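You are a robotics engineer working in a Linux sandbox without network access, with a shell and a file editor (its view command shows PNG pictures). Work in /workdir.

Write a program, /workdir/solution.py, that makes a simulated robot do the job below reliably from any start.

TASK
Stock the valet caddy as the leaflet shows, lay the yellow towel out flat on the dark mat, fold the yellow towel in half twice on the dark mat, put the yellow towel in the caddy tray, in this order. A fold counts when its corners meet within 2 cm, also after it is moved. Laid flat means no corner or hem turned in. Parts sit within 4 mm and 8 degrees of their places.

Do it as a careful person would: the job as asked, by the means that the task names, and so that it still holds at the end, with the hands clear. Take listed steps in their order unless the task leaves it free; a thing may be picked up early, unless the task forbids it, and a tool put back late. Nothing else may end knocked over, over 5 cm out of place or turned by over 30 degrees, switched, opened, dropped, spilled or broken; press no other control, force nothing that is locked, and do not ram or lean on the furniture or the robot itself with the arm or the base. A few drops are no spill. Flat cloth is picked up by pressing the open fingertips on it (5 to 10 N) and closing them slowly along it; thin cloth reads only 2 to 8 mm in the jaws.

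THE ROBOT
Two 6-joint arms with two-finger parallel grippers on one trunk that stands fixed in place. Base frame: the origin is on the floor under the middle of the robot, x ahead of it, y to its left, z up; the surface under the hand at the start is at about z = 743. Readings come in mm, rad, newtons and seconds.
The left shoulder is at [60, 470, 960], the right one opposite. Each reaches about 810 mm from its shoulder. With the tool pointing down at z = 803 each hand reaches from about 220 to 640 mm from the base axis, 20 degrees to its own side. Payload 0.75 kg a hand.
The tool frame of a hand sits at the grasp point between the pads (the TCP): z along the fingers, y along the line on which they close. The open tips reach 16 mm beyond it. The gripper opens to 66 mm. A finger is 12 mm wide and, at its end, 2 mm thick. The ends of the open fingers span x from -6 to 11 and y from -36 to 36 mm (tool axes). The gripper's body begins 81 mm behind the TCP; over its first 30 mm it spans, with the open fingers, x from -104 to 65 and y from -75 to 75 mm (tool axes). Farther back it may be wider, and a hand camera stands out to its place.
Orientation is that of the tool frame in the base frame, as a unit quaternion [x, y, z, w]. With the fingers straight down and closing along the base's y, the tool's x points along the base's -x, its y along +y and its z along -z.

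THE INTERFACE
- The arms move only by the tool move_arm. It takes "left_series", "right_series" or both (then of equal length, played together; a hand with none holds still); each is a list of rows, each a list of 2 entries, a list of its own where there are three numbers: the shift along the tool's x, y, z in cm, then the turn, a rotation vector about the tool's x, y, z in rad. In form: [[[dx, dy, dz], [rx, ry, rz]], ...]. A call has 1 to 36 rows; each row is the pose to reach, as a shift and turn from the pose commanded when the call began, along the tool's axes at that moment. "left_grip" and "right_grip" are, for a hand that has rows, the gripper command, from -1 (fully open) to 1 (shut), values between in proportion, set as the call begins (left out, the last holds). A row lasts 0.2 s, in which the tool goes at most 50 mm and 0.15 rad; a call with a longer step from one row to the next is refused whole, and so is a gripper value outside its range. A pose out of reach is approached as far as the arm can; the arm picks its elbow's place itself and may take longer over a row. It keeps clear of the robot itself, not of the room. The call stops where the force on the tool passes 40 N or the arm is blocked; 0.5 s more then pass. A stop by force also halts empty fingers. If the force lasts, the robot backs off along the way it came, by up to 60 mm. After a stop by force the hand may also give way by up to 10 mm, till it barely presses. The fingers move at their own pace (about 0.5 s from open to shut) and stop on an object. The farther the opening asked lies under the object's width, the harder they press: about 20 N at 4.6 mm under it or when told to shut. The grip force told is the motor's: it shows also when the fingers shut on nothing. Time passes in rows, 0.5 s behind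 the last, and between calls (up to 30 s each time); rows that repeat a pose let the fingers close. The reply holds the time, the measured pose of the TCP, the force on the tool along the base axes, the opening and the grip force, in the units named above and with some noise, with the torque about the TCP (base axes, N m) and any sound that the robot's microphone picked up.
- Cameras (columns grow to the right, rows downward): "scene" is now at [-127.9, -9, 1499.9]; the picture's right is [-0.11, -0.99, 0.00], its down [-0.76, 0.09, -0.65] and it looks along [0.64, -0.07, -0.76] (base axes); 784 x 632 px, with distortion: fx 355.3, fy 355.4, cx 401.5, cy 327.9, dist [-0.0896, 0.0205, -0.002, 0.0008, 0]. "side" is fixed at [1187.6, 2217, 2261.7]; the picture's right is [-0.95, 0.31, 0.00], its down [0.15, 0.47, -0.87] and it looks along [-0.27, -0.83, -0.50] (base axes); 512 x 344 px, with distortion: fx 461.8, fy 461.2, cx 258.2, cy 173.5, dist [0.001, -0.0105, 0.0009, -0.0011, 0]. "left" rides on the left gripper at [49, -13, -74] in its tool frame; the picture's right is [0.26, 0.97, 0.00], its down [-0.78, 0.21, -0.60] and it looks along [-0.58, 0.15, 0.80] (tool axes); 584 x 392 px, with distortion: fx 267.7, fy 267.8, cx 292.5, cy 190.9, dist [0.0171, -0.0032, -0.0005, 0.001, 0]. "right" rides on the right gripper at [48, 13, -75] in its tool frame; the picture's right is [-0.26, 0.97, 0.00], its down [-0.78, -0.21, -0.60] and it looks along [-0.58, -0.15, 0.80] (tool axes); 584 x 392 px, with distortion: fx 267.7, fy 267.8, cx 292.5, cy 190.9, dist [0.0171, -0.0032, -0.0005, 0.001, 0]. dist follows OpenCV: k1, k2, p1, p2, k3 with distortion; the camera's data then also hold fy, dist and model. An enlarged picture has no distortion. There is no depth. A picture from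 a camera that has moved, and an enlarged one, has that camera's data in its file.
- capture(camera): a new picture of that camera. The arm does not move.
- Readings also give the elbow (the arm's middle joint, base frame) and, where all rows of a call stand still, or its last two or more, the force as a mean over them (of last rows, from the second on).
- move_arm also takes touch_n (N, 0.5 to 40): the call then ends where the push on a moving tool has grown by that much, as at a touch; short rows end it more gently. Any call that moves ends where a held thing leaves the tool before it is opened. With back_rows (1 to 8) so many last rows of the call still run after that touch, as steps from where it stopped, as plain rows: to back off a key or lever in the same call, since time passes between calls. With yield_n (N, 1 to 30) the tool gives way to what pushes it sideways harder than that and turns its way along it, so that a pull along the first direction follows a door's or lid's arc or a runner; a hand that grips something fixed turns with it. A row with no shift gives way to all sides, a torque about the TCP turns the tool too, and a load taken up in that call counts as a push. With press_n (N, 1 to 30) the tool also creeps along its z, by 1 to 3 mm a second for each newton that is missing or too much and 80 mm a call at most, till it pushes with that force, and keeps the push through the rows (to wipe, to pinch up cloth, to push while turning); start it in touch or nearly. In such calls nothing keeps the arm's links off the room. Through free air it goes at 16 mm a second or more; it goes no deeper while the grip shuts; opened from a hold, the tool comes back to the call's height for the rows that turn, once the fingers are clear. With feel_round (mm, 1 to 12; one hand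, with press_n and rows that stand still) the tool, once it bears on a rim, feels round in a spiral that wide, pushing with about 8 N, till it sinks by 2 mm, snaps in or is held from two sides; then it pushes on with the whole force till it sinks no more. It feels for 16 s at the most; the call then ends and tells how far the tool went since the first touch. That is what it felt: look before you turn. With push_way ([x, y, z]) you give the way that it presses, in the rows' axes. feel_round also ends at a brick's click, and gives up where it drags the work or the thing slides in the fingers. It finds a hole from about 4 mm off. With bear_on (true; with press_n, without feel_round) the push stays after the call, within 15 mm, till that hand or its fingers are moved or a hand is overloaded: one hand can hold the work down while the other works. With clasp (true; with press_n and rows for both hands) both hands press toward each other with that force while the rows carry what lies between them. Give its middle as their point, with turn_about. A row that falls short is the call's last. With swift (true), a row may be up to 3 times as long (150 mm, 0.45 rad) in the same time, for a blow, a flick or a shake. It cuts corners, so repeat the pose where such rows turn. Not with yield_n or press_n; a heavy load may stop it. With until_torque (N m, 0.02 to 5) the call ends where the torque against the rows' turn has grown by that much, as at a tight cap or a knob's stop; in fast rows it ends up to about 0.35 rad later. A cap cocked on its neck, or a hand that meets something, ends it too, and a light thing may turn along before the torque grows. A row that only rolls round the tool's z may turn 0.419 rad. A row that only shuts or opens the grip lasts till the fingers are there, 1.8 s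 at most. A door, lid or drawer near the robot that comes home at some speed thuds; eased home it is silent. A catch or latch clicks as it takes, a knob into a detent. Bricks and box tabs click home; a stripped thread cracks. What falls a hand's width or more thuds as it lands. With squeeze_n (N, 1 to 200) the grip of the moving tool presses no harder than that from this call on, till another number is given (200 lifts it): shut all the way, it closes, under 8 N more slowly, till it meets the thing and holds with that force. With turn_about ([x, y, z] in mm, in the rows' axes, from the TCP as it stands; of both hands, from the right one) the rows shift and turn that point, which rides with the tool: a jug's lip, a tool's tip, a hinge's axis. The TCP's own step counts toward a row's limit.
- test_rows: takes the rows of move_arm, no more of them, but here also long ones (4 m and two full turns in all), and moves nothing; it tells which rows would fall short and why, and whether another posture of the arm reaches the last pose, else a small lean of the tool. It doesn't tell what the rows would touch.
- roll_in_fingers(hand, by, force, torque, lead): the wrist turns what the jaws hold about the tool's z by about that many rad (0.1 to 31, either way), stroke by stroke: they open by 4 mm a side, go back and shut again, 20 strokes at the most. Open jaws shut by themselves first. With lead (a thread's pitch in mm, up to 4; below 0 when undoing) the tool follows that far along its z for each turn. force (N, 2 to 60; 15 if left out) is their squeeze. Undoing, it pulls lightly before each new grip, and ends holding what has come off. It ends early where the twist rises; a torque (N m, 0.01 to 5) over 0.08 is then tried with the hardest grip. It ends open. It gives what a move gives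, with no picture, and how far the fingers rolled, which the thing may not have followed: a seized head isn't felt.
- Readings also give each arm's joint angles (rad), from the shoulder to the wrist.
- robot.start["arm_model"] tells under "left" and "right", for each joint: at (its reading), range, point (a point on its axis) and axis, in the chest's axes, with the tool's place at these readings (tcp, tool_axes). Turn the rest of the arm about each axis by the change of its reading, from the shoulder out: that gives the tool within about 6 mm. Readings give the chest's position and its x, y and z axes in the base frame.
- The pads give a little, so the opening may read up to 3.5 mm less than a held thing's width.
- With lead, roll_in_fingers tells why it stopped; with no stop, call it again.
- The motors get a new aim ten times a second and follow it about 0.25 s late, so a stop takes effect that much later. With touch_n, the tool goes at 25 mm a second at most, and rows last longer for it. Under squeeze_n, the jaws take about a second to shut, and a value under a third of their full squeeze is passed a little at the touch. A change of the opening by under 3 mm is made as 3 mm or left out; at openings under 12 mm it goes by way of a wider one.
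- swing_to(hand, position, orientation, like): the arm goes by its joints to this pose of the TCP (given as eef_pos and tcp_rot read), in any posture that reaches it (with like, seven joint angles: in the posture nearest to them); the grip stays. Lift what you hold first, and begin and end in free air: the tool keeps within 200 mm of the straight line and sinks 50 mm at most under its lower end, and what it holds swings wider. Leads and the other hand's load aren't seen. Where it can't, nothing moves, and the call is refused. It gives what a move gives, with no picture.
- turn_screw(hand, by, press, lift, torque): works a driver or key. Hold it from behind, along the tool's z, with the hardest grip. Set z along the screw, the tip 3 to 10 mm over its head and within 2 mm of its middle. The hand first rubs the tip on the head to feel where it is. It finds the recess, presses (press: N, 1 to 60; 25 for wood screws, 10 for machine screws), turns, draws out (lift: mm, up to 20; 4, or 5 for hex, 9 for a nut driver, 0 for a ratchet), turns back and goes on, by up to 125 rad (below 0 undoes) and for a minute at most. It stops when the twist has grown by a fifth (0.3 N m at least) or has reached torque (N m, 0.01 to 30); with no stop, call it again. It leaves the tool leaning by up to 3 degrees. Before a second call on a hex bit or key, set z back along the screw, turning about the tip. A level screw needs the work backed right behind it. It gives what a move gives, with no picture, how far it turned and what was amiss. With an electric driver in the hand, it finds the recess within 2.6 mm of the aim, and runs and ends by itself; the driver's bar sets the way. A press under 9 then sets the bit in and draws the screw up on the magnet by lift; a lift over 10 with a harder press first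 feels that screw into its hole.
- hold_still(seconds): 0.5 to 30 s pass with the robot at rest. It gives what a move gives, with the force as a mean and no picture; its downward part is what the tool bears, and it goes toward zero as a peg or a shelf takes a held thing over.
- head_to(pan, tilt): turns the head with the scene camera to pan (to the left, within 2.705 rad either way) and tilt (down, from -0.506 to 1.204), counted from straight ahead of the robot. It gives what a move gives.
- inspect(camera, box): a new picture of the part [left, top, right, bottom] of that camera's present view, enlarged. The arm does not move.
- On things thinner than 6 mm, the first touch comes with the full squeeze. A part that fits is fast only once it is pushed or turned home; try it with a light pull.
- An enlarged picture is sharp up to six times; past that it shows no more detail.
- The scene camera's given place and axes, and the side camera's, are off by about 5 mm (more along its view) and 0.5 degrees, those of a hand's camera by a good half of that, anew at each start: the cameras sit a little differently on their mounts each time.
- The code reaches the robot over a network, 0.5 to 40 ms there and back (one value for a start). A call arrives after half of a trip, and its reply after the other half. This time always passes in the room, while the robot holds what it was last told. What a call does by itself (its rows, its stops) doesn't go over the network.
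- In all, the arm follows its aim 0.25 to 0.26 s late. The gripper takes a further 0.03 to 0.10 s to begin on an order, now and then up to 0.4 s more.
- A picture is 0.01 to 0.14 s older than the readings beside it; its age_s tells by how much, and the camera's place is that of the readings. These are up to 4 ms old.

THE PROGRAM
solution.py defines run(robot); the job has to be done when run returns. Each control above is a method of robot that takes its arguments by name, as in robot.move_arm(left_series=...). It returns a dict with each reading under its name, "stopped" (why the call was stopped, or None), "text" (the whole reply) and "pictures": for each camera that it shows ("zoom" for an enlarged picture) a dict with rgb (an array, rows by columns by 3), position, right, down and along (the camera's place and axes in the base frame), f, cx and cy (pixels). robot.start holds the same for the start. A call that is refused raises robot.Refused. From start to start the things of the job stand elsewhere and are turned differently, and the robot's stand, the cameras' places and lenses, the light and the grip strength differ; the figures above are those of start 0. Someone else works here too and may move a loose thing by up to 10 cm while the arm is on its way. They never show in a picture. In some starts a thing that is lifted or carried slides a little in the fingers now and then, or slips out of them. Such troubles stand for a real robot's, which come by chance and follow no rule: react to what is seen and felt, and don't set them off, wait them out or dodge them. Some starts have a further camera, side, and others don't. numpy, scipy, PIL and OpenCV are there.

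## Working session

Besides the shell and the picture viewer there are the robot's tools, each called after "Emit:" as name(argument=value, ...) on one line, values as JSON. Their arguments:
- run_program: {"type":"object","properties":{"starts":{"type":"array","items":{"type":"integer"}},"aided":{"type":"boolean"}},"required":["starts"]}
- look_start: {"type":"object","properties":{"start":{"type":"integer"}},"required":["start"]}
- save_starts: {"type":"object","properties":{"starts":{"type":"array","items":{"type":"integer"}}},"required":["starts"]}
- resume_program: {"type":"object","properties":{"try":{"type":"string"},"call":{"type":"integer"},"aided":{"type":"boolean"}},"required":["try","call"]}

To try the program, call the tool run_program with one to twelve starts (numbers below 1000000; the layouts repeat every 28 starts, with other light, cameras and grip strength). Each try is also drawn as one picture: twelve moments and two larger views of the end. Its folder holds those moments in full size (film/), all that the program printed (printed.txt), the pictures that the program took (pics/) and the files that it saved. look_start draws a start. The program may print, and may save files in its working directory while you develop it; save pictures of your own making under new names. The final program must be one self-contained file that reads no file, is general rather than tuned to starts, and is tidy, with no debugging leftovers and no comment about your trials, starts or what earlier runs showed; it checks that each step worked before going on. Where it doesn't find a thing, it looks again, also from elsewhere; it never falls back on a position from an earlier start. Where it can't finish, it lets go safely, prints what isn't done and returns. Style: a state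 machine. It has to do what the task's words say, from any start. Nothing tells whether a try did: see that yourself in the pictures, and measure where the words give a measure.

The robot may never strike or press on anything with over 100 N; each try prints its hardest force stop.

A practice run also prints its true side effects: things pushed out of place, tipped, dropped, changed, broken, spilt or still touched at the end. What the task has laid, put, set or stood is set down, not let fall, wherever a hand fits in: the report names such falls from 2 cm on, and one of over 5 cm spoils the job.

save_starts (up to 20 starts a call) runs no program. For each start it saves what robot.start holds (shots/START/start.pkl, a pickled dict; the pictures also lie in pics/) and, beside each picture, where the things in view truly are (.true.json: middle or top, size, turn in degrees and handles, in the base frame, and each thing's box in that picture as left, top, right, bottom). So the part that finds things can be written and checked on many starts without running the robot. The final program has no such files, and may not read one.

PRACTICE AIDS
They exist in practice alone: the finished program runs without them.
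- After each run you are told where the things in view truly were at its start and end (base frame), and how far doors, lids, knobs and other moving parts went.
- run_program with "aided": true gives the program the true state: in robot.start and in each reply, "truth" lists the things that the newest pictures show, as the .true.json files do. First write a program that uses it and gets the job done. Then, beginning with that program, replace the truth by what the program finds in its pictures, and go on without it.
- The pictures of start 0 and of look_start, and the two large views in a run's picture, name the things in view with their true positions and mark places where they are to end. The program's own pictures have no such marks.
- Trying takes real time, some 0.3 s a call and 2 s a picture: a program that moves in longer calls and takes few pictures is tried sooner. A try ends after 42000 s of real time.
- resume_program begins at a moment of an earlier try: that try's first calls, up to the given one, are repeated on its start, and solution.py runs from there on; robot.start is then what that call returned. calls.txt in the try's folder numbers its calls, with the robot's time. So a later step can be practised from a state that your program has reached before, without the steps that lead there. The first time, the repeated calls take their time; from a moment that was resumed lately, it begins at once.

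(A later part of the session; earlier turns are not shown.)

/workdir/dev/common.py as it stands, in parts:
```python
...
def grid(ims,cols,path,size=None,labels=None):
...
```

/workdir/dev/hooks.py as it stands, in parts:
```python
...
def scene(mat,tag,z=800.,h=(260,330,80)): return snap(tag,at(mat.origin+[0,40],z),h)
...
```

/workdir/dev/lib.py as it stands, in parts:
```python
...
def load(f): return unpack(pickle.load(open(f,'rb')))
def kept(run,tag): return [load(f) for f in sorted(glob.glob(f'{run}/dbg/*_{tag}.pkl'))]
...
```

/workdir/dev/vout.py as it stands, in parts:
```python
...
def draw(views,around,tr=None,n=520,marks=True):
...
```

```bash
cd /workdir/dev; cat vs.py; python3 vs.py 129 4 400 440 336:457,339:825,340:464,345:445,346:487,355:445,358:451,361:471,352:449,336:544,340:761,337:860
```

```text
"""vs.py RUN cols size mm start:call,call ... : top views of the scans nearest after those calls"""
from vout import *
n,cols,sz,mm=map(int,sys.argv[1:5]); ims=[];lab=[]
for a in sys.argv[5:]:
    s,cs=a.split(':'); ks=kept(f'/workdir/runs/{n:03d}_start{s}','scan')
    for c in map(int,cs.split(',')):
        k=next(k for k in ks if k['n']>=c); im,o=draw(k['obj'],k['around'],k['truth'] if 'yellow towel' in k['truth'] else None,mm,marks=False); ims.append(im); lab.append(f"{s} n{k['n']}")
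grid(ims,cols,'/workdir/view/a.png',size=(sz,sz),labels=lab)Traceback (most recent call last):
  File "/workdir/dev/vs.py", line 5, in <module>
    s,cs=a.split(':'); ks=kept(f'/workdir/runs/{n:03d}_start{s}','scan')
    ^^^^
ValueError: too many values to unpack (expected 2)
```

View /workdir/view/a.png

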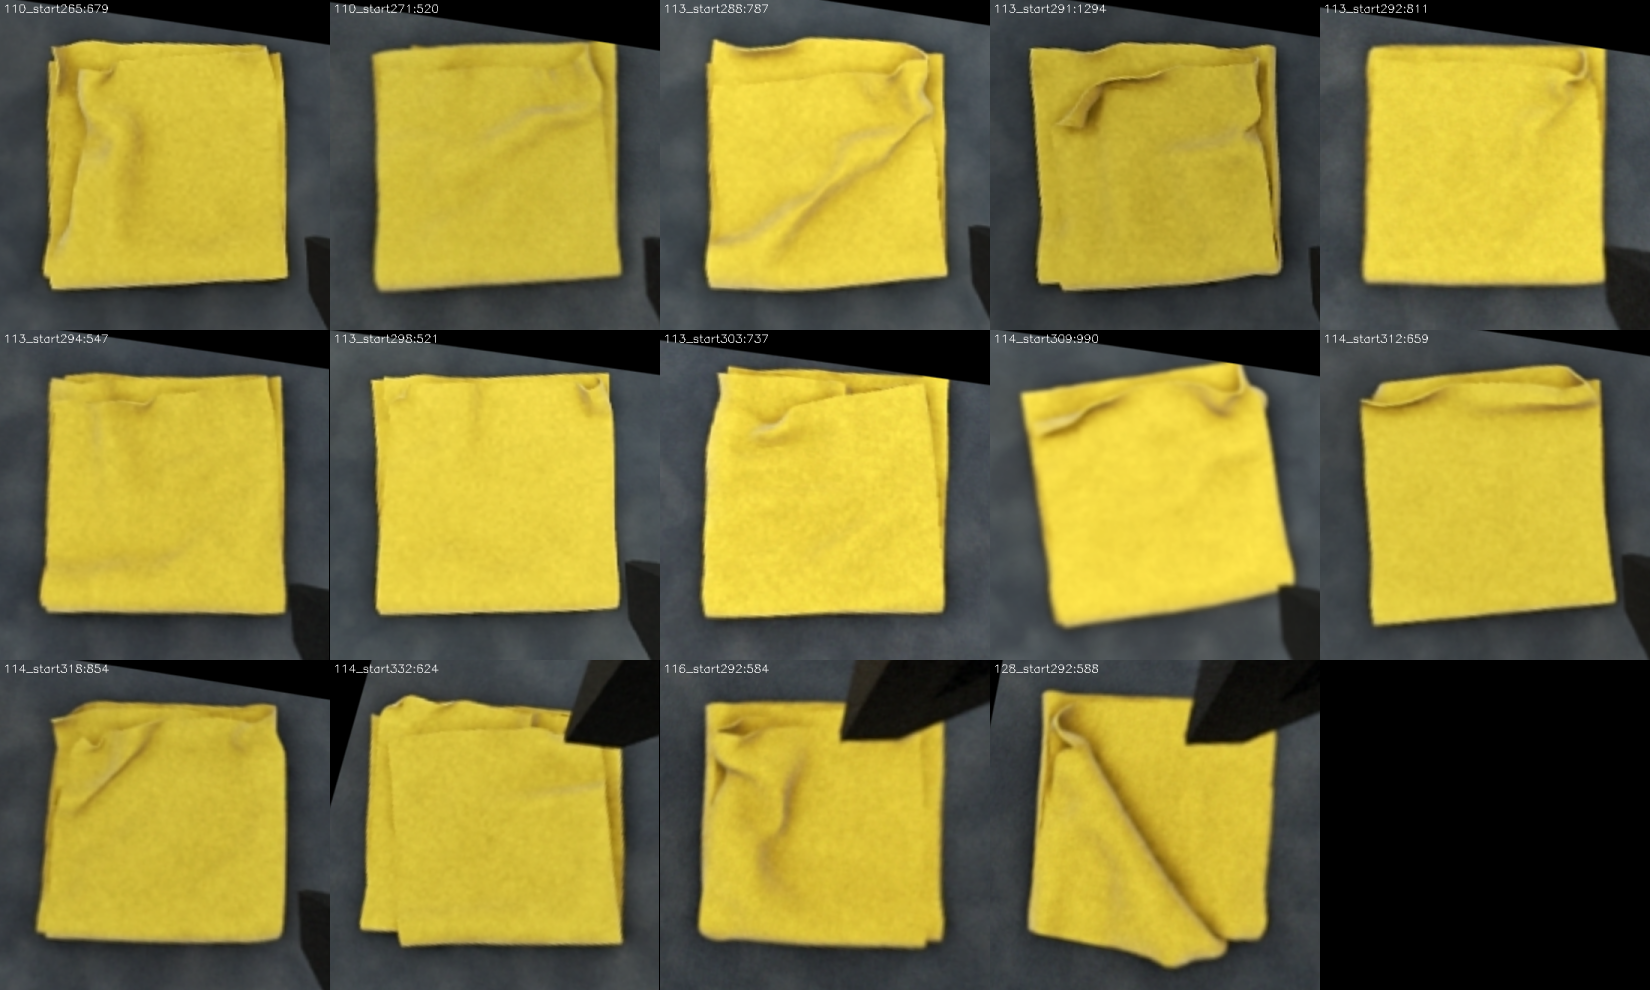

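```bash
cd /workdir/dev; python3 vs.py 129 4 400 440 336:457 339:825 340:464 345:445 346:487 355:445 358:451 361:471 352:444 336:544 340:761 337:860
```

```text
(no output)
```

View /workdir/view/a.png

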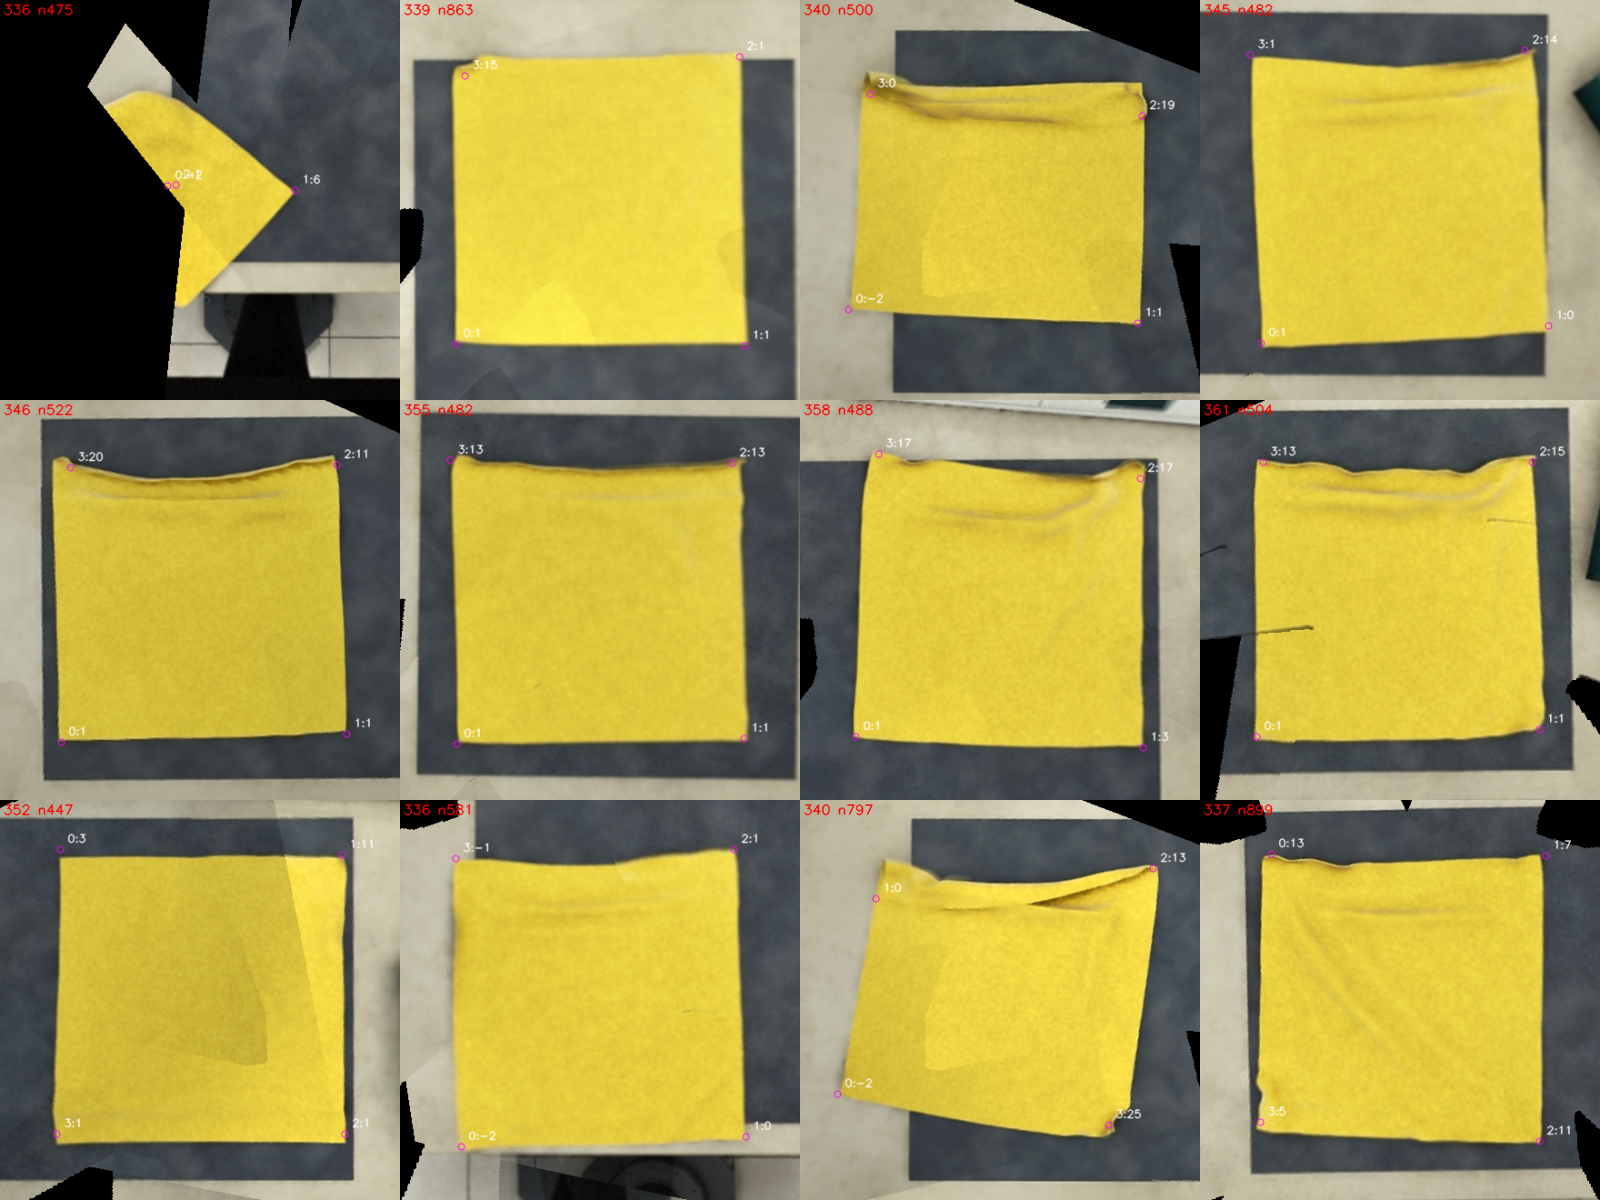

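```bash
cd /workdir/dev; cat > vo.py <<'E'
"""vo.py cols size STATE RUN... : top views of the scans after a state (first time only unless ALL=1)"""
from vout import *
import glob,re
cols,sz=map(int,sys.argv[1:3]); st=sys.argv[3]; ims=[];lab=[]
for n in sys.argv[4:]:
  for r in sorted(glob.glob(f'/workdir/runs/{int(n):03d}_start*')):
    ks=None; last=None
    for l in open(r+'/log.txt'):
        if '] == ' in l and 'FIND_TOWEL' not in l: last=l.split('== ')[1].strip()
        if 'TROUBLE' in l: last=None
        if 'TOWEL scan' in l and last==st:
            c=int(l[1:].split()[0]); ks=ks or kept(r,'scan'); k=[k for k in ks if k['n']<=c][-1]
            T=dict(k['truth']); T['yellow towel']=dict(T['yellow towel'],own_corners=eval(re.search(r'\[\[.*?\]\]',l)[0]))
            im,o=draw(k['obj'],k['around'],T,440,marks=False); ims.append(im); lab.append(f"{r.split('/')[-1]} n{c} {l.split('open')[1].split()[0]}")
            if not os.environ.get('ALL'): break
grid(ims,cols,'/workdir/view/a.png',size=(sz,sz),labels=lab)
E
python3 vo.py 6 300 OPEN_OUT 129 114
```

```text
(no output)
```

View /workdir/view/a.png

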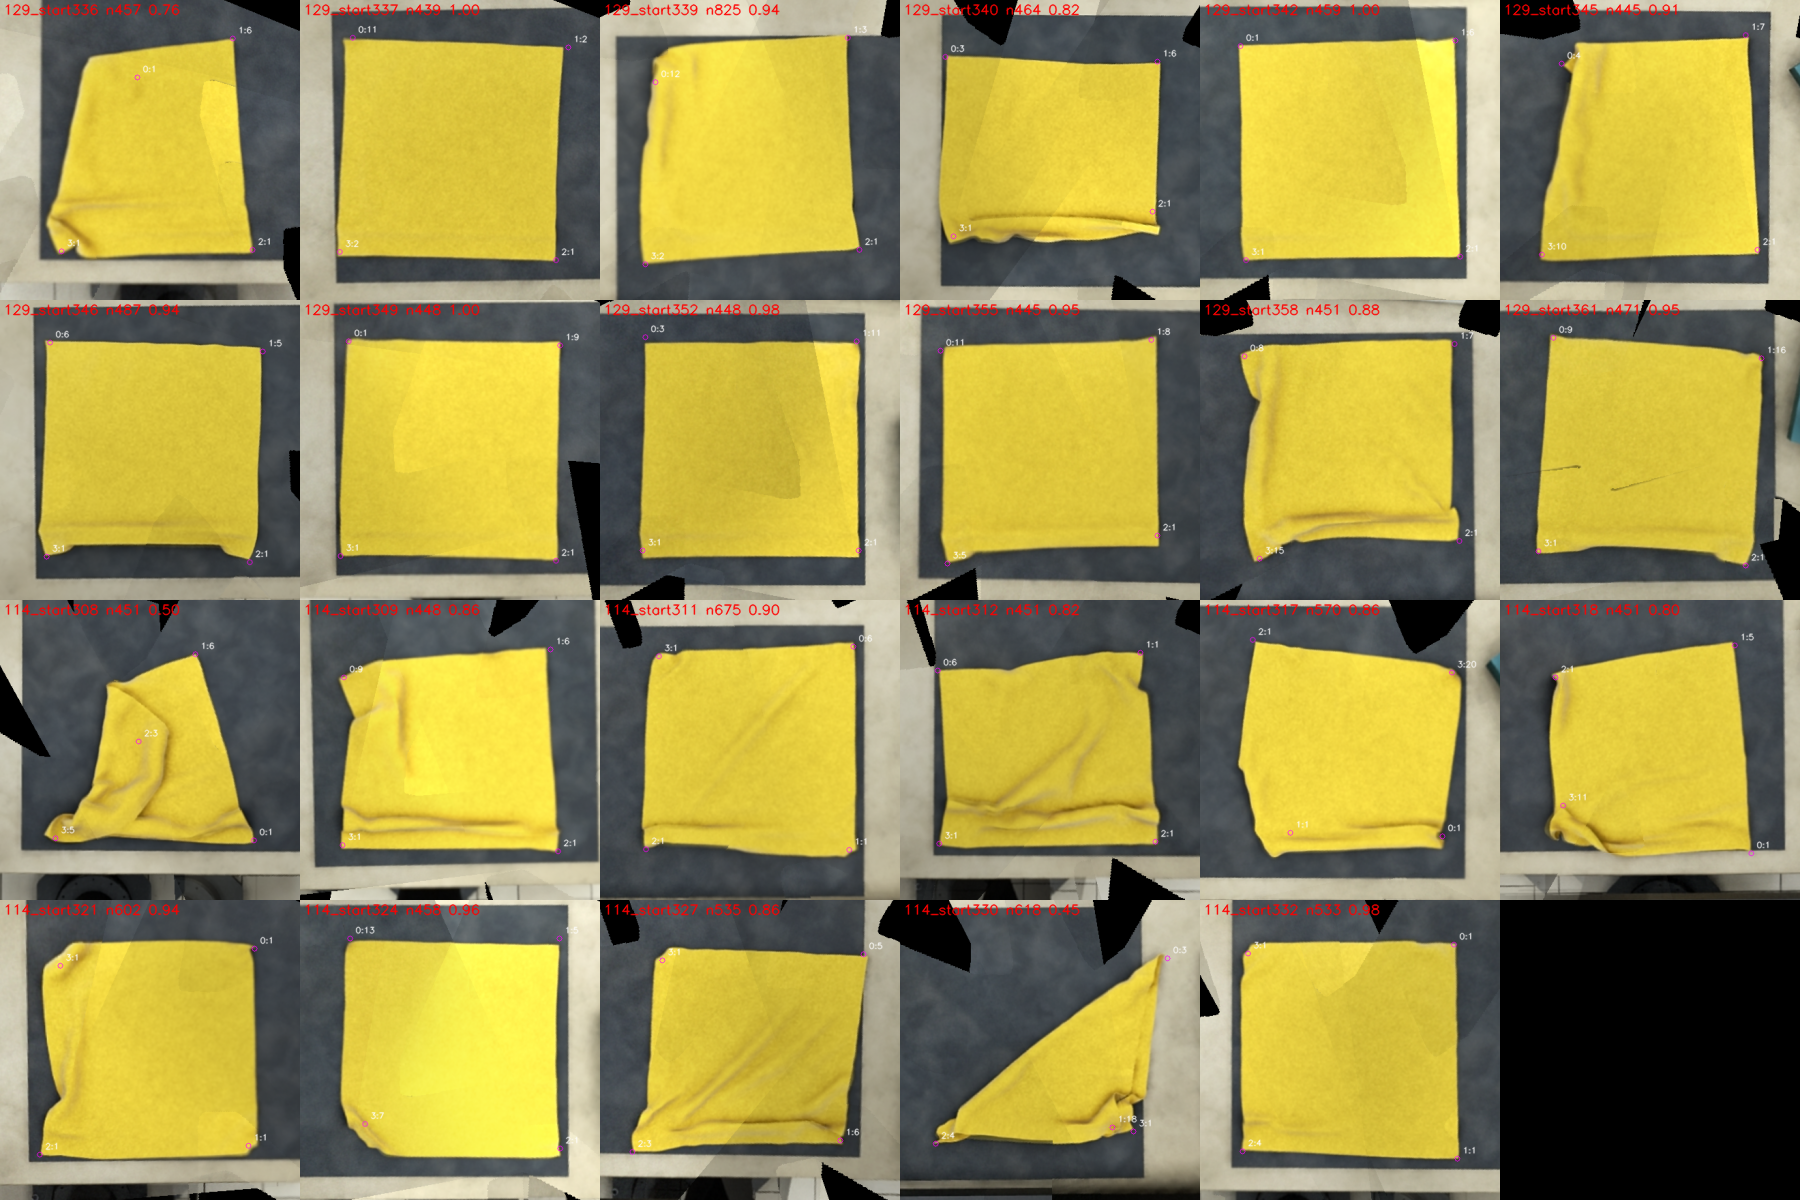

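```bash
cd /workdir; for s in 337 342 349 346 355 361 340 358 345 336; do echo "--- $s"; awk '/== OPEN_OUT/{f=1} f{print} /TOWEL scan/{if(f)exit}' runs/129_start$s/log.txt | grep -E "laid2|span|unpinch|TOWEL scan|stretch" | sed 's/\.0\b//g' | cut -d' ' -f4- | awk '/stretch/{s=s" "$2":"$3;next} /unpinch/{n++; if(n==1||n==4)u=u" "$2" "$3;next} {print substr($0,1,120)} END{print s; print u}'; done
```

```text
--- 337
TOWEL laid2 [[601,126,755],[593,-185,745],[316,-174,750],[322,144,747]] open 0.87 top 782.00 {}
span 270.03 266.08
TOWEL scan [[590,126,754],[576,-190,745],[264,-172,744],[276,145,745]] open 1.00 top 754.00 {}
 246.79:10.90 254.36:10.82 262.63:10.21 267.31:11.12 269.31:12.82 272.08:14.77
 [339.9,115.2,744.9] [338.6,-146.1,746.4] [316.8,121.1,744.7] [314.7,-150.3,745.7]
--- 342
TOWEL laid2 [[592,154,744],[593,-157,749],[311,-159,750],[314,157,744]] open 0.87 top 779.00 {}
span 271.04 269.10
TOWEL scan [[577,164,744],[585,-151,749],[268,-158,744],[263,156,744]] open 1.00 top 749.00 {}
 247.73:0.26 255.43:0.46 263.66:0.26 269.21:0.21 272.78:2.61 275.10:5.21
 [337.1,135.7,746.6] [336.3,-134.3,745.6] [311.6,139.1,745.8] [314,-136.9,746]
--- 349
TOWEL laid2 [[595,115,744],[589,-183,751],[308,-177,750],[319,140,744]] open 0.86 top 784.00 {}
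span 268.90 266.84
TOWEL scan [[580,129,744],[574,-181,752],[258,-175,744],[265,141,744]] open 1.00 top 752.00 {}
 248.66:2.31 255.28:2.94 264.01:2.75 269.97:3.29 272.84:5.95
 [338.2,112.9,746.5] [337.3,-150.9,746.3] [314.1,117.9,745] [313,-154.4,746]
--- 346
TOWEL laid2 [[595,132,749],[592,-174,748],[327,-177,744],[326,140,744]] open 0.86 top 778.00 {}
span 268.24 265.82
TOWEL scan [[584,129,749],[571,-183,748],[262,-164,744],[270,134,744]] open 0.94 top 758.00 {}
 252.24:2.09 259.95:2.09 267.05:1.59 269.70:3.79 271.82:5.74
 [336.7,119.3,745.4] [337.4,-149.1,745.6] [312.9,122.1,745.6] [314.4,-152.3,745.1]
--- 355
TOWEL laid2 [[588,157,754],[597,-152,751],[339,-155,744],[317,159,744]] open 0.86 top 778.00 {}
span 267.55 264.29
TOWEL scan [[574,164,754],[590,-145,751],[303,-154,744],[262,154,748]] open 0.95 top 755.00 {}
 248.44:1.03 256.17:1.18 264.46:0.88 267.88:0.78 270.29:4.33
 [336.8,129,745.7] [336.8,-132.6,745.1] [313.6,135,746] [313.2,-136.3,744.7]
--- 361
TOWEL laid2 [[607,161,752],[578,-143,759],[299,-129,759],[327,187,753]] open 0.90 top 781.00 {}
span 265.60 263.58
TOWEL scan [[594,159,752],[564,-146,759],[260,-123,744],[281,181,744]] open 0.95 top 759.00 {}
 245.90:1.55 253.76:1.86 261.07:1.46 266.81:2.46 269.58:5.68
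 [338.8,151.4,745.5] [333.5,-105.2,746.1] [316.7,156.7,746] [311,-109.1,746.7]
--- 340
TOWEL laid2 [[577,89,746],[565,-219,749],[348,-211,745],[313,79,755]] open 0.81 top 793.00 {}
span 244.87 243.12
TOWEL scan [[572,92,746],[565,-219,749],[345,-212,744],[309,80,744]] open 0.82 top 770.00 {}
 239.82:8.75 245.86:10.15 249.12:12.15
 [332.9,44.6,747.3] [331,-191.3,748.3] [304.5,49.5,743.9] [306.9,-196.6,744.7]
--- 358
TOWEL laid2 [[555,170,751],[577,-134,750],[293,-144,758],[287,137,755]] open 0.81 top 780.00 {}
span 253.54 251.52
TOWEL scan [[553,170,751],[571,-138,750],[282,-145,744],[256,148,758]] open 0.88 top 767.00 {}
 240.75:0.68 248.28:0.72 253.94:-0.93 257.52:2.77
 [329.8,127.9,745.3] [328.4,-121.6,746.3] [306.4,132.3,745.6] [304.1,-127,745.5]
--- 345
TOWEL laid2 [[552,133,749],[603,-134,750],[334,-155,744],[318,161,748]] open 0.74 top 781.00 {}
span 257.72 254.12
TOWEL scan [[553,132,747],[595,-138,750],[280,-155,744],[273,161,753]] open 0.91 top 777.00 {}
 247.08:1.33 252.38:2.52 257.57:4.08 260.12:5.98
 [337.1,127.9,745.5] [341.6,-128,745.9] [313.4,131.2,745.4] [318.2,-133.6,744.8]
--- 336
TOWEL laid2 [[551,-41,744],[610,-181,748],[338,-216,746],[343,71,744]] open 0.65 top 786.00 {}
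span 250.92 247.42
TOWEL scan [[551,-41,744],[608,-181,749],[298,-210,744],[296,70,744]] open 0.76 top 769.00 {}
 237.53:0.80 243.50:1.31 247.88:2.64 250.46:3.40 253.42:5.11
 [354.5,58.2,746.4] [355,-193.6,745.5] [331.9,62.3,745.2] [334.1,-199.4,745.7]
```

```bash
cd /workdir; cat src/80_stock.py; python3 - <<'E'
import json,glob
for n in range(28):
    T=json.load(open(glob.glob(f'/workdir/shots/{n}/pics/*scene.true.json')[0]))
    T=T if isinstance(T,list) else T.get('things',T)
    print(n,[(t['name'][:6],[round(v) for v in t.get('centre',[0,0])[:2]]) for t in T if any(w in t['name'] for w in('bottle','stick','towel','tube','jar','cap','brush','tin'))])
E
```

```text
# ---------------------------------------------------------------- the job

class State(IntEnum):
    CALIBRATE = auto()
    READ_LEAFLET = auto()
    FIND_CADDY = auto()
    FIND_PARTS = auto()
    NEXT_PART = auto()
    HAND_OVER = auto()
    SEAT_PART = auto()
    CHECK_STOCK = auto()
    FIND_TOWEL = auto()
    DRAW_OUT = auto()
    DOUBLE = auto()
    TAKE_SECOND = auto()
    OPEN_OUT = auto()
    SPREAD = auto()
    TURN_BACK = auto()
    SHIFT = auto()
    FOLD_ONCE = auto()
    MATCH_ONCE = auto()
    FOLD_AGAIN = auto()
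    MATCH_AGAIN = auto()
    STOW = auto()
    CHECK_TRAY = auto()
    DONE = auto()


class Stocking:
    """The states that find the bench's things and stock the caddy."""

    def __init__(self, robot):
        self.rig = Rig(robot)
        self.first_views = [View(picture) for name, picture in robot.start["pictures"].items() if name != "side"]
        self.failures = Counter()
        self.mat = self.caddy = self.layout = self.part = None
        self.feet = {}          # where the parts stand that are not yet in the caddy
        self.seated = []

    def standing(self, but=None):
        loose = [(part.shape, foot) for part, foot in self.feet.items() if part is not but]
        return loose + [(part.shape, self.seat_of(part)) for part in self.seated]

    def seat_of(self, part):
        return at(self.caddy.world(self.layout[part]), HOLE_Z)

    def level_at(self, xy):
        return MAT_Z if np.all(np.abs(self.mat.local(xy)) < MAT_HALF) else BENCH_Z

    def looks(self, arm, targets, distance, turn=0):
        """Views down on some points; each further turn takes them from another side."""
        views = []
        for target in targets:
            places = arm.viewpoints(target, distance, HOVER_Z + 40)
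            if places:
                self.rig.travel(arm, places[turn % len(places)], height=HOVER_Z + 40,
                                opening=FULL_OPENING, pause=2)
                views.append(self.rig.look(arm))
        return views

    def calibrate(self):
        rig, turn = self.rig, self.failures[State.CALIBRATE]
        mat = self.mat or rough_mat(self.first_views)
        middle = mat.origin if mat else rig.left.shoulder[:2] * [1, 0] + [400.0, 0.0]
        for arm in rig.arms:
            rig.rest(arm)
        shots = [shot for arm in rig.arms for shot in survey(rig, arm, middle, 1 - 0.06 * turn)]
        self.mat = rough_mat([view for _, view in shots])
        if self.mat is None:
            raise Trouble("the mat is not to be seen")
        self.mat, misfit = calibrate(rig, self.mat, shots)
        trace('cal', self.mat.origin, self.mat.yaw * 1000, misfit)  # dev
        keep('cal', dict(mat=self.mat, L=(rig.left.offsets, rig.left.mount), R=(rig.right.offsets, rig.right.mount)))  # dev
        if misfit > 0.6:
            raise Trouble("the pictures of the mat do not agree")
        for arm in rig.arms:
            balance_white(arm, self.mat, [view for own, view in shots if own is arm])
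        return State.READ_LEAFLET

    def read_leaflet(self):
        rig, arm, turn = self.rig, self.rig.right, self.failures[State.READ_LEAFLET]
        for sideways in (-200, -80, -320, 40, 160):
            target = at(self.mat.world([MAT_HALF[0] + 90, sideways - 30 * turn]), 850.0 - 20 * turn)
            place = arm.aimed(target, 400, 0.0, np.array([0.7 - 0.1 * turn, 0.0]))
            if not arm.reaches(place):
                continue
            rig.go({arm: place}, opening=FULL_OPENING, pause=2)
            view = rig.look(arm)
            keep('leaf', view)  # dev
            for corners in caddy_drawings(view)[:3]:
                close = rig.enlarge(arm, view, view.origin + 400 * view.sight(corners) @ view.axes.T, 8)
                keep('leafz', close)  # dev
                for outline in caddy_drawings(close)[:2]:
                    self.layout = read_drawing(close, outline)
                    if self.layout:
                        trace('leaflet', sideways, [self.layout[part][0] for part in PARTS])  # dev
                        return State.FIND_CADDY
        raise Trouble("the leaflet could not be read")

    def refined_caddy(self, view, caddy):
        for part in self.seated:
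            view = without(view, part.shape, at(caddy.world(self.layout[part]), HOLE_Z))
        return measure_caddy(view, caddy, [self.layout[part] for part in self.seated])

    def locate_caddy(self, turn=0):
        arm, views = self.rig.right, []
        around = self.caddy.origin if self.caddy else self.mat.world([0.0, -2 * MAT_HALF[1]])
        for shift in ([0, 0], [0, -150], [120, 0], [-100, 0], [0, 150]):
            views += self.looks(arm, [at(around + shift, BLOCK_Z)], 420, turn)
            caddy, sure = find_caddy(views, around - 250, around + 250)
            trace('caddy', sure, caddy and caddy.origin)  # dev
            if sure > 0.45:
                for view in self.looks(arm, [at(caddy.world(BLOCK.mean(0)), BLOCK_Z)], 330, turn):
                    views.append(view)
                    caddy = find_caddy([view], caddy.origin - 30, caddy.origin + 30)[0] or caddy
                    caddy = self.refined_caddy(view, caddy)
                    if caddy:
                        self.caddy = caddy
                        return view
        raise Trouble("the caddy is not to be seen")

    def find_caddy(self):
        self.locate_caddy(self.failures[State.FIND_CADDY])
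        self.rig.rest(self.rig.right)
        return State.FIND_PARTS

    def find_parts(self):
        rig, turn = self.rig, sum(self.failures.values())
        wanted = [part for part in PARTS if part not in self.seated]
        low, high = self.mat.origin + WORK_AREA
        holes = [at(self.seat_of(part)[:2] + part.shape.radius * heading(np.arange(7)), BLOCK_Z) for part in wanted]
        views = []
        for arm, rows, least in ((rig.left, (480, 330), 0.45), (rig.left, (180, 40), 0.4),
                                 (rig.right, (-100, -350), 0.3)):
            rig.rest(rig.other(arm))
            spots = [[-130, rows[1]], [-130, rows[0]], [20, rows[0]], [20, rows[1]]]
            views += [view.behind(holes) for view in self.looks(arm, at(self.mat.world(spots), 800.0), 360, turn)]
            found = find_parts(views, wanted, low, high)
            keep('items', views)  # dev
            trace('parts', *[(part.colour, xy, sure) for part, (xy, sure) in found.items()])  # dev
            self.feet = {part: at(xy, self.level_at(xy)) for part, (xy, sure) in found.items() if sure > least}
            if len(self.feet) == len(wanted) and (turn == 0 or arm is rig.right):
                return State.NEXT_PART
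        raise Trouble("not all parts are to be seen")

    def next_part(self):
        if not self.feet:
            return State.CHECK_STOCK
        middle = self.handover_spot()
        self.part = min(self.feet, key=lambda part: (part.shape is STICK, self.layout[part][0] != 0,
                                                     length(self.feet[part] - middle)))
        near = length(self.feet[self.part][:2] - self.rig.right.shoulder[:2]) < 570
        return State.SEAT_PART if near else State.HAND_OVER

    def handover_spot(self, part=None):
        """A free spot on the mat, as near to both shoulders as may be."""
        spots = self.mat.world(plan_grid(30 - MAT_HALF, MAT_HALF - 29, 10.0).reshape(-1, 2))
        cost = np.max([length(spots - arm.shoulder[:2]) for arm in self.rig.arms], 0)
        cost += 2 * np.maximum(DECK_X + 125 - spots[:, 0], 0)
        for _, foot in self.standing(but=part) if part else []:
            cost += 3 * np.maximum(90 - length(spots - foot[:2]), 0)
        return at(spots[cost.argmin()], MAT_Z)

    def hand_over(self):
        rig, part = self.rig, self.part
        standing = self.standing(but=part)
        rig.rest(rig.right)
        pick_up(rig, rig.left, part, self.feet[part], grips(part), standing)
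        self.feet[part] = set_down(rig, rig.left, self.handover_spot(part), standing)
        return State.SEAT_PART

    def seat_part(self):
        rig, arm, part = self.rig, self.rig.right, self.part
        rig.rest(rig.left)
        standing = self.standing(but=part)
        load = best_grip(rig, arm, grips(part), self.seat_of(part), standing)[0]
        pick_up(rig, arm, part, self.feet[part], [load], standing)
        yaw = best_grip(rig, arm, [arm.load], self.seat_of(part), standing)[1].yaw
        peek = 7 * heading(yaw)     # so that the hole shows beside the held part
        carry(rig, arm, at(self.seat_of(part)[:2] + peek, BLOCK_Z + 30), yaw, standing)
        for attempt in range(3):
            view = check_load(rig, arm, play=3.0 if attempt else 1.2)
            view = without(view, part.shape, arm.place.world(arm.load.foot))
            caddy = self.refined_caddy(view, self.caddy)
            if caddy is None:
                raise Trouble("the caddy is not where it was")
            trace('  caddy moved', caddy.origin - self.caddy.origin, (caddy.yaw - self.caddy.yaw) * 1000)  # dev
            self.caddy = caddy
            nudge = 1.5 * (attempt > 0) * heading(2.4 * (attempt + 2 * self.failures[State.SEAT_PART]))
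            if sink_into(rig, arm, self.seat_of(part)[:2] + nudge, yaw):
                release(rig, arm)
                report(part)  # dev
                del self.feet[part]
                self.seated.append(part)
                return State.NEXT_PART if self.in_its_hole(rig.look(arm), part) else State.CHECK_STOCK
            rig.go({arm: [arm.load.place(at(self.seat_of(part)[:2] + shift, BLOCK_Z + 25), yaw)
                          for shift in (0.0, peek)]}, speed=50, pause=2)
        raise Trouble(f"the {part.name} does not go into its hole")

    def in_its_hole(self, view, part):
        seat = self.seat_of(part)
        sure = find_parts([view], [part], seat[:2] - 6, seat[:2] + 6, HOLE_Z)[part][1]
        trace('  seated', part.colour, sure)  # dev
        return sure > 0.35

    def check_stock(self):
        """Looks at the caddy, and again from other sides at each part that does not show in its hole."""
        arm = self.rig.right
        view = self.locate_caddy(self.failures[State.CHECK_STOCK])
        keep('stock', view, caddy=self.caddy)  # dev
        missing = []
        for part in self.seated:
            top = self.seat_of(part) + part.shape.height * UP
            closer = (other for turn in range(4) for other in self.looks(arm, [top], 240, turn))
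            if not any(self.in_its_hole(seen, part) for seen in itertools.chain([view], closer)):
                missing.append(part)
        self.rig.rest(arm)
        self.seated = [part for part in self.seated if part not in missing]
        if missing:
            raise Trouble(f"the {missing[0].name} does not stand in its hole")
        return State.FIND_TOWEL if len(self.seated) == len(PARTS) else State.FIND_PARTS

    def let_go(self):
        """Stands a held part on the mat and raises both hands."""
        for arm in self.rig.arms:
            arm.load = arm.load and felt_load(arm)
            if arm.load:
                self.feet[self.part] = set_down(self.rig, arm, self.handover_spot(self.part),
                                                self.standing(but=self.part))


0 [('glass ', [378, 299]), ('wax bo', [512, 391]), ('wheel ', [388, 218]), ('touch-', [352, 128]), ('lacque', [385, 359]), ('door s', [309, 306]), ('lock o', [405, 160]), ('yellow', [598, 225])]
1 [('glass ', [367, 435]), ('wax bo', [318, 204]), ('wheel ', [328, 309]), ('touch-', [248, 214]), ('lacque', [327, 373]), ('door s', [234, 355]), ('lock o', [272, 308]), ('yellow', [555, 270])]
2 [('glass ', [447, 351]), ('wax bo', [304, 390]), ('wheel ', [385, 222]), ('touch-', [368, 289]), ('lacque', [422, 135]), ('door s', [315, 327]), ('lock o', [297, 192]), ('yellow', [597, 261])]
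3 [('glass ', [223, 265]), ('wax bo', [310, 257]), ('wheel ', [218, 481]), ('touch-', [288, 331]), ('lacque', [192, 346]), ('door s', [320, 520]), ('lock o', [383, 431]), ('yellow', [491, 307])]
4 [('glass ', [329, 307]), ('wax bo', [303, 135]), ('wheel ', [309, 224]), ('touch-', [435, 355]), ('lacque', [310, 398]), ('door s', [240, 232]), ('lock o', [396, 410]), ('yellow', [501, 238])]
5 [('glass ', [467, 308]), ('wax bo', [324, 342]), ('wheel ', [360, 181]), ('touch-', [394, 265]), ('lacque', [330, 115]), ('door s', [343, 266]), ('lock o', [389, 118]), ('yellow', [602, 248])]
6 [('glass ', [425, 508]), ('wax bo', [380, 303]), ('wheel ', [337, 534]), ('touch-', [298, 329]), ('lacque', [251, 454]), ('door s', [250, 288]), ('lock o', [332, 416]), ('yellow', [593, 409])]
7 [('glass ', [484, 398]), ('wax bo', [370, 147]), ('wheel ', [388, 262]), ('touch-', [312, 276]), ('lacque', [289, 210]), ('door s', [415, 381]), ('lock o', [308, 348]), ('yellow', [589, 223])]
8 [('glass ', [352, 355]), ('wax bo', [267, 320]), ('wheel ', [342, 247]), ('touch-', [411, 451]), ('lacque', [260, 202]), ('door s', [275, 434]), ('lock o', [251, 258]), ('yellow', [545, 288])]
9 [('glass ', [313, 474]), ('wax bo', [374, 313]), ('wheel ', [336, 559]), ('touch-', [274, 347]), ('lacque', [297, 295]), ('door s', [486, 538]), ('lock o', [337, 399]), ('yellow', [581, 369])]
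10 [('glass ', [393, 438]), ('wax bo', [359, 197]), ('wheel ', [327, 273]), ('touch-', [303, 379]), ('lacque', [279, 164]), ('door s', [555, 165]), ('lock o', [241, 288]), ('yellow', [543, 358])]
11 [('glass ', [310, 481]), ('wax bo', [337, 301]), ('wheel ', [327, 362]), ('touch-', [391, 547]), ('lacque', [249, 292]), ('door s', [284, 423]), ('lock o', [241, 368]), ('yellow', [559, 409])]
12 [('glass ', [254, 250]), ('wax bo', [371, 210]), ('wheel ', [263, 426]), ('touch-', [235, 361]), ('lacque', [261, 180]), ('door s', [488, 434]), ('lock o', [323, 308]), ('yellow', [526, 283])]
13 [('glass ', [272, 342]), ('wax bo', [360, 210]), ('wheel ', [410, 448]), ('touch-', [240, 403]), ('lacque', [335, 344]), ('door s', [299, 216]), ('lock o', [335, 411]), ('yellow', [571, 299])]
14 [('glass ', [428, 404]), ('wax bo', [344, 228]), ('wheel ', [250, 239]), ('touch-', [261, 337]), ('lacque', [334, 360]), ('door s', [306, 414]), ('lock o', [285, 473]), ('yellow', [582, 275])]
15 [('glass ', [493, 423]), ('wax bo', [258, 208]), ('wheel ', [324, 286]), ('touch-', [380, 418]), ('lacque', [352, 176]), ('door s', [249, 396]), ('lock o', [246, 268]), ('yellow', [501, 288])]
16 [('glass ', [378, 518]), ('wax bo', [248, 299]), ('wheel ', [346, 345]), ('touch-', [412, 302]), ('lacque', [311, 466]), ('door s', [314, 421]), ('lock o', [254, 441]), ('yellow', [534, 409])]
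17 [('glass ', [253, 433]), ('wax bo', [250, 359]), ('wheel ', [430, 433]), ('touch-', [369, 198]), ('lacque', [274, 184]), ('door s', [527, 176]), ('lock o', [335, 396]), ('yellow', [501, 288])]
18 [('glass ', [340, 298]), ('wax bo', [273, 396]), ('wheel ', [346, 190]), ('touch-', [239, 298]), ('lacque', [259, 143]), ('door s', [369, 368]), ('lock o', [288, 214]), ('yellow', [553, 281])]
19 [('glass ', [368, 267]), ('wax bo', [517, 468]), ('wheel ', [398, 511]), ('touch-', [316, 440]), ('lacque', [269, 238]), ('door s', [329, 363]), ('lock o', [248, 300]), ('yellow', [554, 319])]
20 [('glass ', [334, 312]), ('wax bo', [422, 144]), ('wheel ', [424, 393]), ('touch-', [341, 148]), ('lacque', [357, 252]), ('door s', [359, 421]), ('lock o', [314, 201]), ('yellow', [632, 224])]
21 [('glass ', [297, 336]), ('wax bo', [251, 186]), ('wheel ', [349, 435]), ('touch-', [404, 209]), ('lacque', [247, 407]), ('door s', [330, 233]), ('lock o', [233, 247]), ('yellow', [530, 267])]
22 [('glass ', [381, 509]), ('wax bo', [316, 302]), ('wheel ', [267, 369]), ('touch-', [245, 478]), ('lacque', [320, 549]), ('door s', [235, 297]), ('lock o', [242, 551]), ('yellow', [487, 389])]
23 [('glass ', [312, 446]), ('wax bo', [300, 304]), ('wheel ', [366, 315]), ('touch-', [352, 562]), ('lacque', [244, 291]), ('door s', [389, 486]), ('lock o', [242, 400]), ('yellow', [582, 408])]
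24 [('glass ', [307, 288]), ('wax bo', [401, 147]), ('wheel ', [386, 245]), ('touch-', [372, 318]), ('lacque', [301, 156]), ('door s', [318, 346]), ('lock o', [413, 392]), ('yellow', [612, 221])]
25 [('glass ', [269, 479]), ('wax bo', [342, 296]), ('wheel ', [330, 376]), ('touch-', [415, 500]), ('lacque', [256, 340]), ('door s', [331, 453]), ('lock o', [273, 421]), ('yellow', [552, 447])]
26 [('glass ', [329, 406]), ('wax bo', [313, 321]), ('wheel ', [304, 541]), ('touch-', [255, 408]), ('lacque', [251, 464]), ('door s', [321, 463]), ('lock o', [413, 531]), ('yellow', [555, 375])]
27 [('glass ', [344, 392]), ('wax bo', [251, 396]), ('wheel ', [316, 271]), ('touch-', [402, 379]), ('lacque', [308, 162]), ('door s', [389, 140]), ('lock o', [245, 214]), ('yellow', [501, 238])]
```

```bash
cd /workdir; for n in $(ls runs | cut -c1-3 | sort | uniq -c | awk '$1>=4{print $2}'); do echo -n "$n($(ls -d runs/${n}_* | wc -l)): "; cat runs/${n}_start*/log.txt 2>/dev/null | awk '/\] == /{st=$NF} /  unpinch/{c[st]++} END{for(k in c) printf "%s:%d ",k,c[k]/4; print ""}'; done; sed -n '/def spread/,/def fold_once/p' src_081/90*.py | head -70
```

```text
005(12): 
011(4): 
012(6): 
016(6): 
018(6): 
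019(6): 
040(12): 
044(12): 
046(12): 
047(12): OPEN_OUT:18 DOUBLE:21 
048(12): OPEN_OUT:14 DOUBLE:15 SPREAD:32 
089(12): OPEN_OUT:26 DOUBLE:29 
094(12): OPEN_OUT:29 DOUBLE:31 
110(12): OPEN_OUT:33 DOUBLE:37 
113(12): OPEN_OUT:34 DOUBLE:39 
114(12): OPEN_OUT:27 DOUBLE:47 
129(12): OPEN_OUT:24 DOUBLE:27 
    def spread(self):
        """Lifts the towel by its best hem and lays it out anew."""
        rig, (places, inward, way) = self.rig, self.best_hem()
        self.spreads += 1
        trace('VARIANT spread', np.round(inward))  # dev
        for arm in rig.arms:
            rig.rest(arm)
        for arm, place in places.items():
            if not pinch(rig, arm, place):
                raise Trouble("the fingers did not catch the towel")
        middle = self.free_near(OPENING_SPOT) if way[0] > 0 and self.mat_is_far else self.on_mat_near(EASY_REACH)
        hoist(rig, inward, at([EASY_REACH[0], middle[1]], MAT_Z + SIDE - 25), wrap(bearing(-way) - bearing(inward)))
        self.lay_out(middle, way)
        return State.FIND_TOWEL

    def hem_places(self, holds, layers):
        """For each hand its corner and the place at which to scoop the hem up; and the way inward."""
        corners, inward = self.towel.hem(*(hold.corner for hold in holds.values()))
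        places = {}
        for (arm, hold), corner, other in zip(holds.items(), corners, corners[::-1]):
            held = corner + (FRINGE + HEM_GRASP) * inward + hold.inset * unit(other - corner)
            places[arm] = scoop_place(arm, held, inward, self.level_at(held), layers, hold.yaw, hold.tilt)
        return dict(zip(holds, corners)), places, inward

    def take_hem(self, holds, layers):
        """Scoops a hem up near its corners. Returns the way from it into the towel, and how far
        each hand holds it from its corner, along that way and to the left of it."""
        rig, offsets = self.rig, {}
        corners, places, inward = self.hem_places(holds, layers)
        for arm in rig.arms:
            rig.rest(arm)
        hover(rig, places, SCOOP_OPENING)
        for arm, place in places.items():
            offsets[arm] = Frame(corners[arm], bearing(inward)).local(scoop(rig, arm, place, inward))
            if not has_cloth(arm):
                raise Trouble("the fingers did not catch the towel's hem")
        return inward, offsets

    def smooth_corner(self, arm, number, level):
        """Strokes a corner of the towel's outline flat."""
        corners = self.towel.quad()
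        outward = unit(sum(unit(corners[number] - corners[number - step]) for step in (1, 3)))
        self.rig.rest(self.rig.other(arm))
        smooth(self.rig, arm, corners[number], outward, level)
        with suppress(Trouble): view = peer(self.rig, arm, corners[number], outward, 0.3); refresh_truth(); keep('peer', view, p=corners[number], outward=outward)  # dev

    def fold(self, holds, layers, slide):
        """Lifts a hem and draws it back till the other one has slid so far; then lays it on that one."""
        rig, tilts = self.rig, {arm: hold.tilt for arm, hold in holds.items()}
        way, offsets = self.take_hem(holds, layers)
        other_hem = Frame(between_hands(rig) + (SIDE - HEM_GRASP - slide) * way, bearing(way))
        tracks = {arm: [at(other_hem.world([-back, 0]) + 0.99 * (arm.place.tip[:2] - between_hands(rig)), MAT_Z + height)
                        for back, height in [(SIDE - HEM_GRASP - slide - 10, 70)] + FOLDING] for arm in holds}
        self.left_at = other_hem.world([-SIDE / 4, 0])
        towel('held'); trace('ERR held', *offsets.values(), slide, [arm.width for arm in holds])  # dev
        lead(rig, {arm: track[:2] for arm, track in tracks.items()}, tilts=tilts, speed=90, pause=2)
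        towel('pulled'); snap('p', at(self.left_at, 790.), (120, 190, 50))  # dev
        lead(rig, {arm: track[2:] for arm, track in tracks.items()}, tilts=tilts, speed=90, pause=3)
        corners = {arm: self.lower_corner(arm, other_hem, offsets[arm][1]) for arm in holds if tilts[arm] == 0}
        yaw = other_hem.yaw + np.mean([corner.yaw - other_hem.yaw for corner in corners.values()])
        spots = {arm: Frame(corner.origin, yaw).world(offsets[arm] * [-1, 1] - [UNFURLING[layers], 0])
                 for arm, corner in corners.items()}
        way, width, goals = heading(yaw), 0.99 * span(rig), {}
        for arm in sorted(holds, key=tilts.get, reverse=True):
            other, outward = rig.other(arm), -np.sign(offsets[arm][1]) * across(way)
            if arm not in spots:
                spots[arm] = spots[other] + width * outward + (offsets[other] - offsets[arm])[0] * way
            spot = spots[arm] + (width - length(spots[arm] - spots[other])) / 2 * outward
            goals[arm] = at(spot, MAT_Z + 7 + 2 * layers * LAYER + 8 * math.sin(tilts[arm]))
        lead(rig, {arm: [goal + at(-90 * way, 65.0), goal + at(-48 * way, 28.0), goal + 4 * UP] for arm, goal in goals.items()},
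```

```bash
cd /workdir/dev; ALL=1 python3 vo.py 8 230 SPREAD 48; sed -n '/def best_hem/,/def fold/p' ../src_048/90*.py | head -60
```

```text
    def best_hem(self):
        """For the best hem that both hands reach, their places at it, the way from it inward and
        the way in which to lay it out; None if no hem will do."""
        options = []
        for flaw, corners, inward in self.towel.hems():
            way = AHEAD if inward[0] < -0.7 else -AHEAD
            arms, turn = self.rig.arms[::-int(way[0])], wrap(bearing(-way) - bearing(inward))
            trace('hem', flaw, inward)  # dev
            if flaw > 9 or self.shunned is not None and length(np.mean(corners, 0) - self.shunned) < 80:
                continue
            places = {arm: self.corner_pinch(arm, corner, inward, unit(other - corner), turn, -arm.side * math.pi / 2)
                      for arm, corner, other in zip(arms, corners, corners[::-1])}
            if all(places.values()):
                flaw += 1.5 * (inward @ self.last_way < -0.7) + 4 * (way[0] > 0 and self.mat_is_far)
                options.append((flaw, (places, inward, way)))
        return min(options, key=lambda option: option[0])[1] if options else None

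    def spread(self):
        """Lifts the towel by its best hem and lays it out anew."""
        rig, (places, inward, way) = self.rig, self.best_hem()
        self.spreads += 1
        trace('VARIANT spread', np.round(inward))  # dev
        for arm in rig.arms:
            rig.rest(arm)
        for arm, place in places.items():
            if not pinch(rig, arm, place):
                raise Trouble("the fingers did not catch the towel")
        middle = self.free_near(OPENING_SPOT) if way[0] > 0 and self.mat_is_far else self.on_mat_near(EASY_REACH)
        hoist(rig, inward, at([EASY_REACH[0], middle[1]], MAT_Z + SIDE - 25), wrap(bearing(-way) - bearing(inward)))
        self.lay_out(middle, way)
        return State.FIND_TOWEL

    def take_hem(self, holds, layers):
        """Scoops a hem up near its corners. Returns the way from it into the towel, and how far
        each hand holds it from its corner, along that way and to the left of it."""
        rig, offsets = self.rig, {}
        corners, inward = self.towel.hem(*(hold.corner for hold in holds.values()))
        for arm in rig.arms:
            rig.rest(arm)
        for (arm, hold), corner, other in zip(holds.items(), corners, corners[::-1]):
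            held = corner + (FRINGE + HEM_GRASP) * inward + hold.inset * unit(other - corner)
            for deeper in (0.0, 0.5, 1.0):
                place = scoop_place(arm, held, inward, self.level_at(held), layers + deeper, hold.yaw, hold.tilt)
                offsets[arm] = Frame(corner, bearing(inward)).local(scoop(rig, arm, place, inward))
                if has_cloth(arm, hold.layers):
                    break
                let_lie(rig, {arm: -inward})
            else:
                raise Trouble("the fingers did not catch the towel's hem")
        return inward, offsets

    def smooth_corner(self, arm, number, level):
        """Strokes a corner of the towel's outline flat."""
        corners = self.towel.quad()
        outward = unit(sum(unit(corners[number] - corners[number - step]) for step in (1, 3)))
        self.rig.rest(self.rig.other(arm))
        smooth(self.rig, arm, corners[number], outward, level)
        with suppress(Trouble): view = peer(self.rig, arm, corners[number], outward, 0.6); refresh_truth(); keep('peer', view, p=corners[number], outward=outward)  # dev

    def fold(self, holds, layers, y):
```

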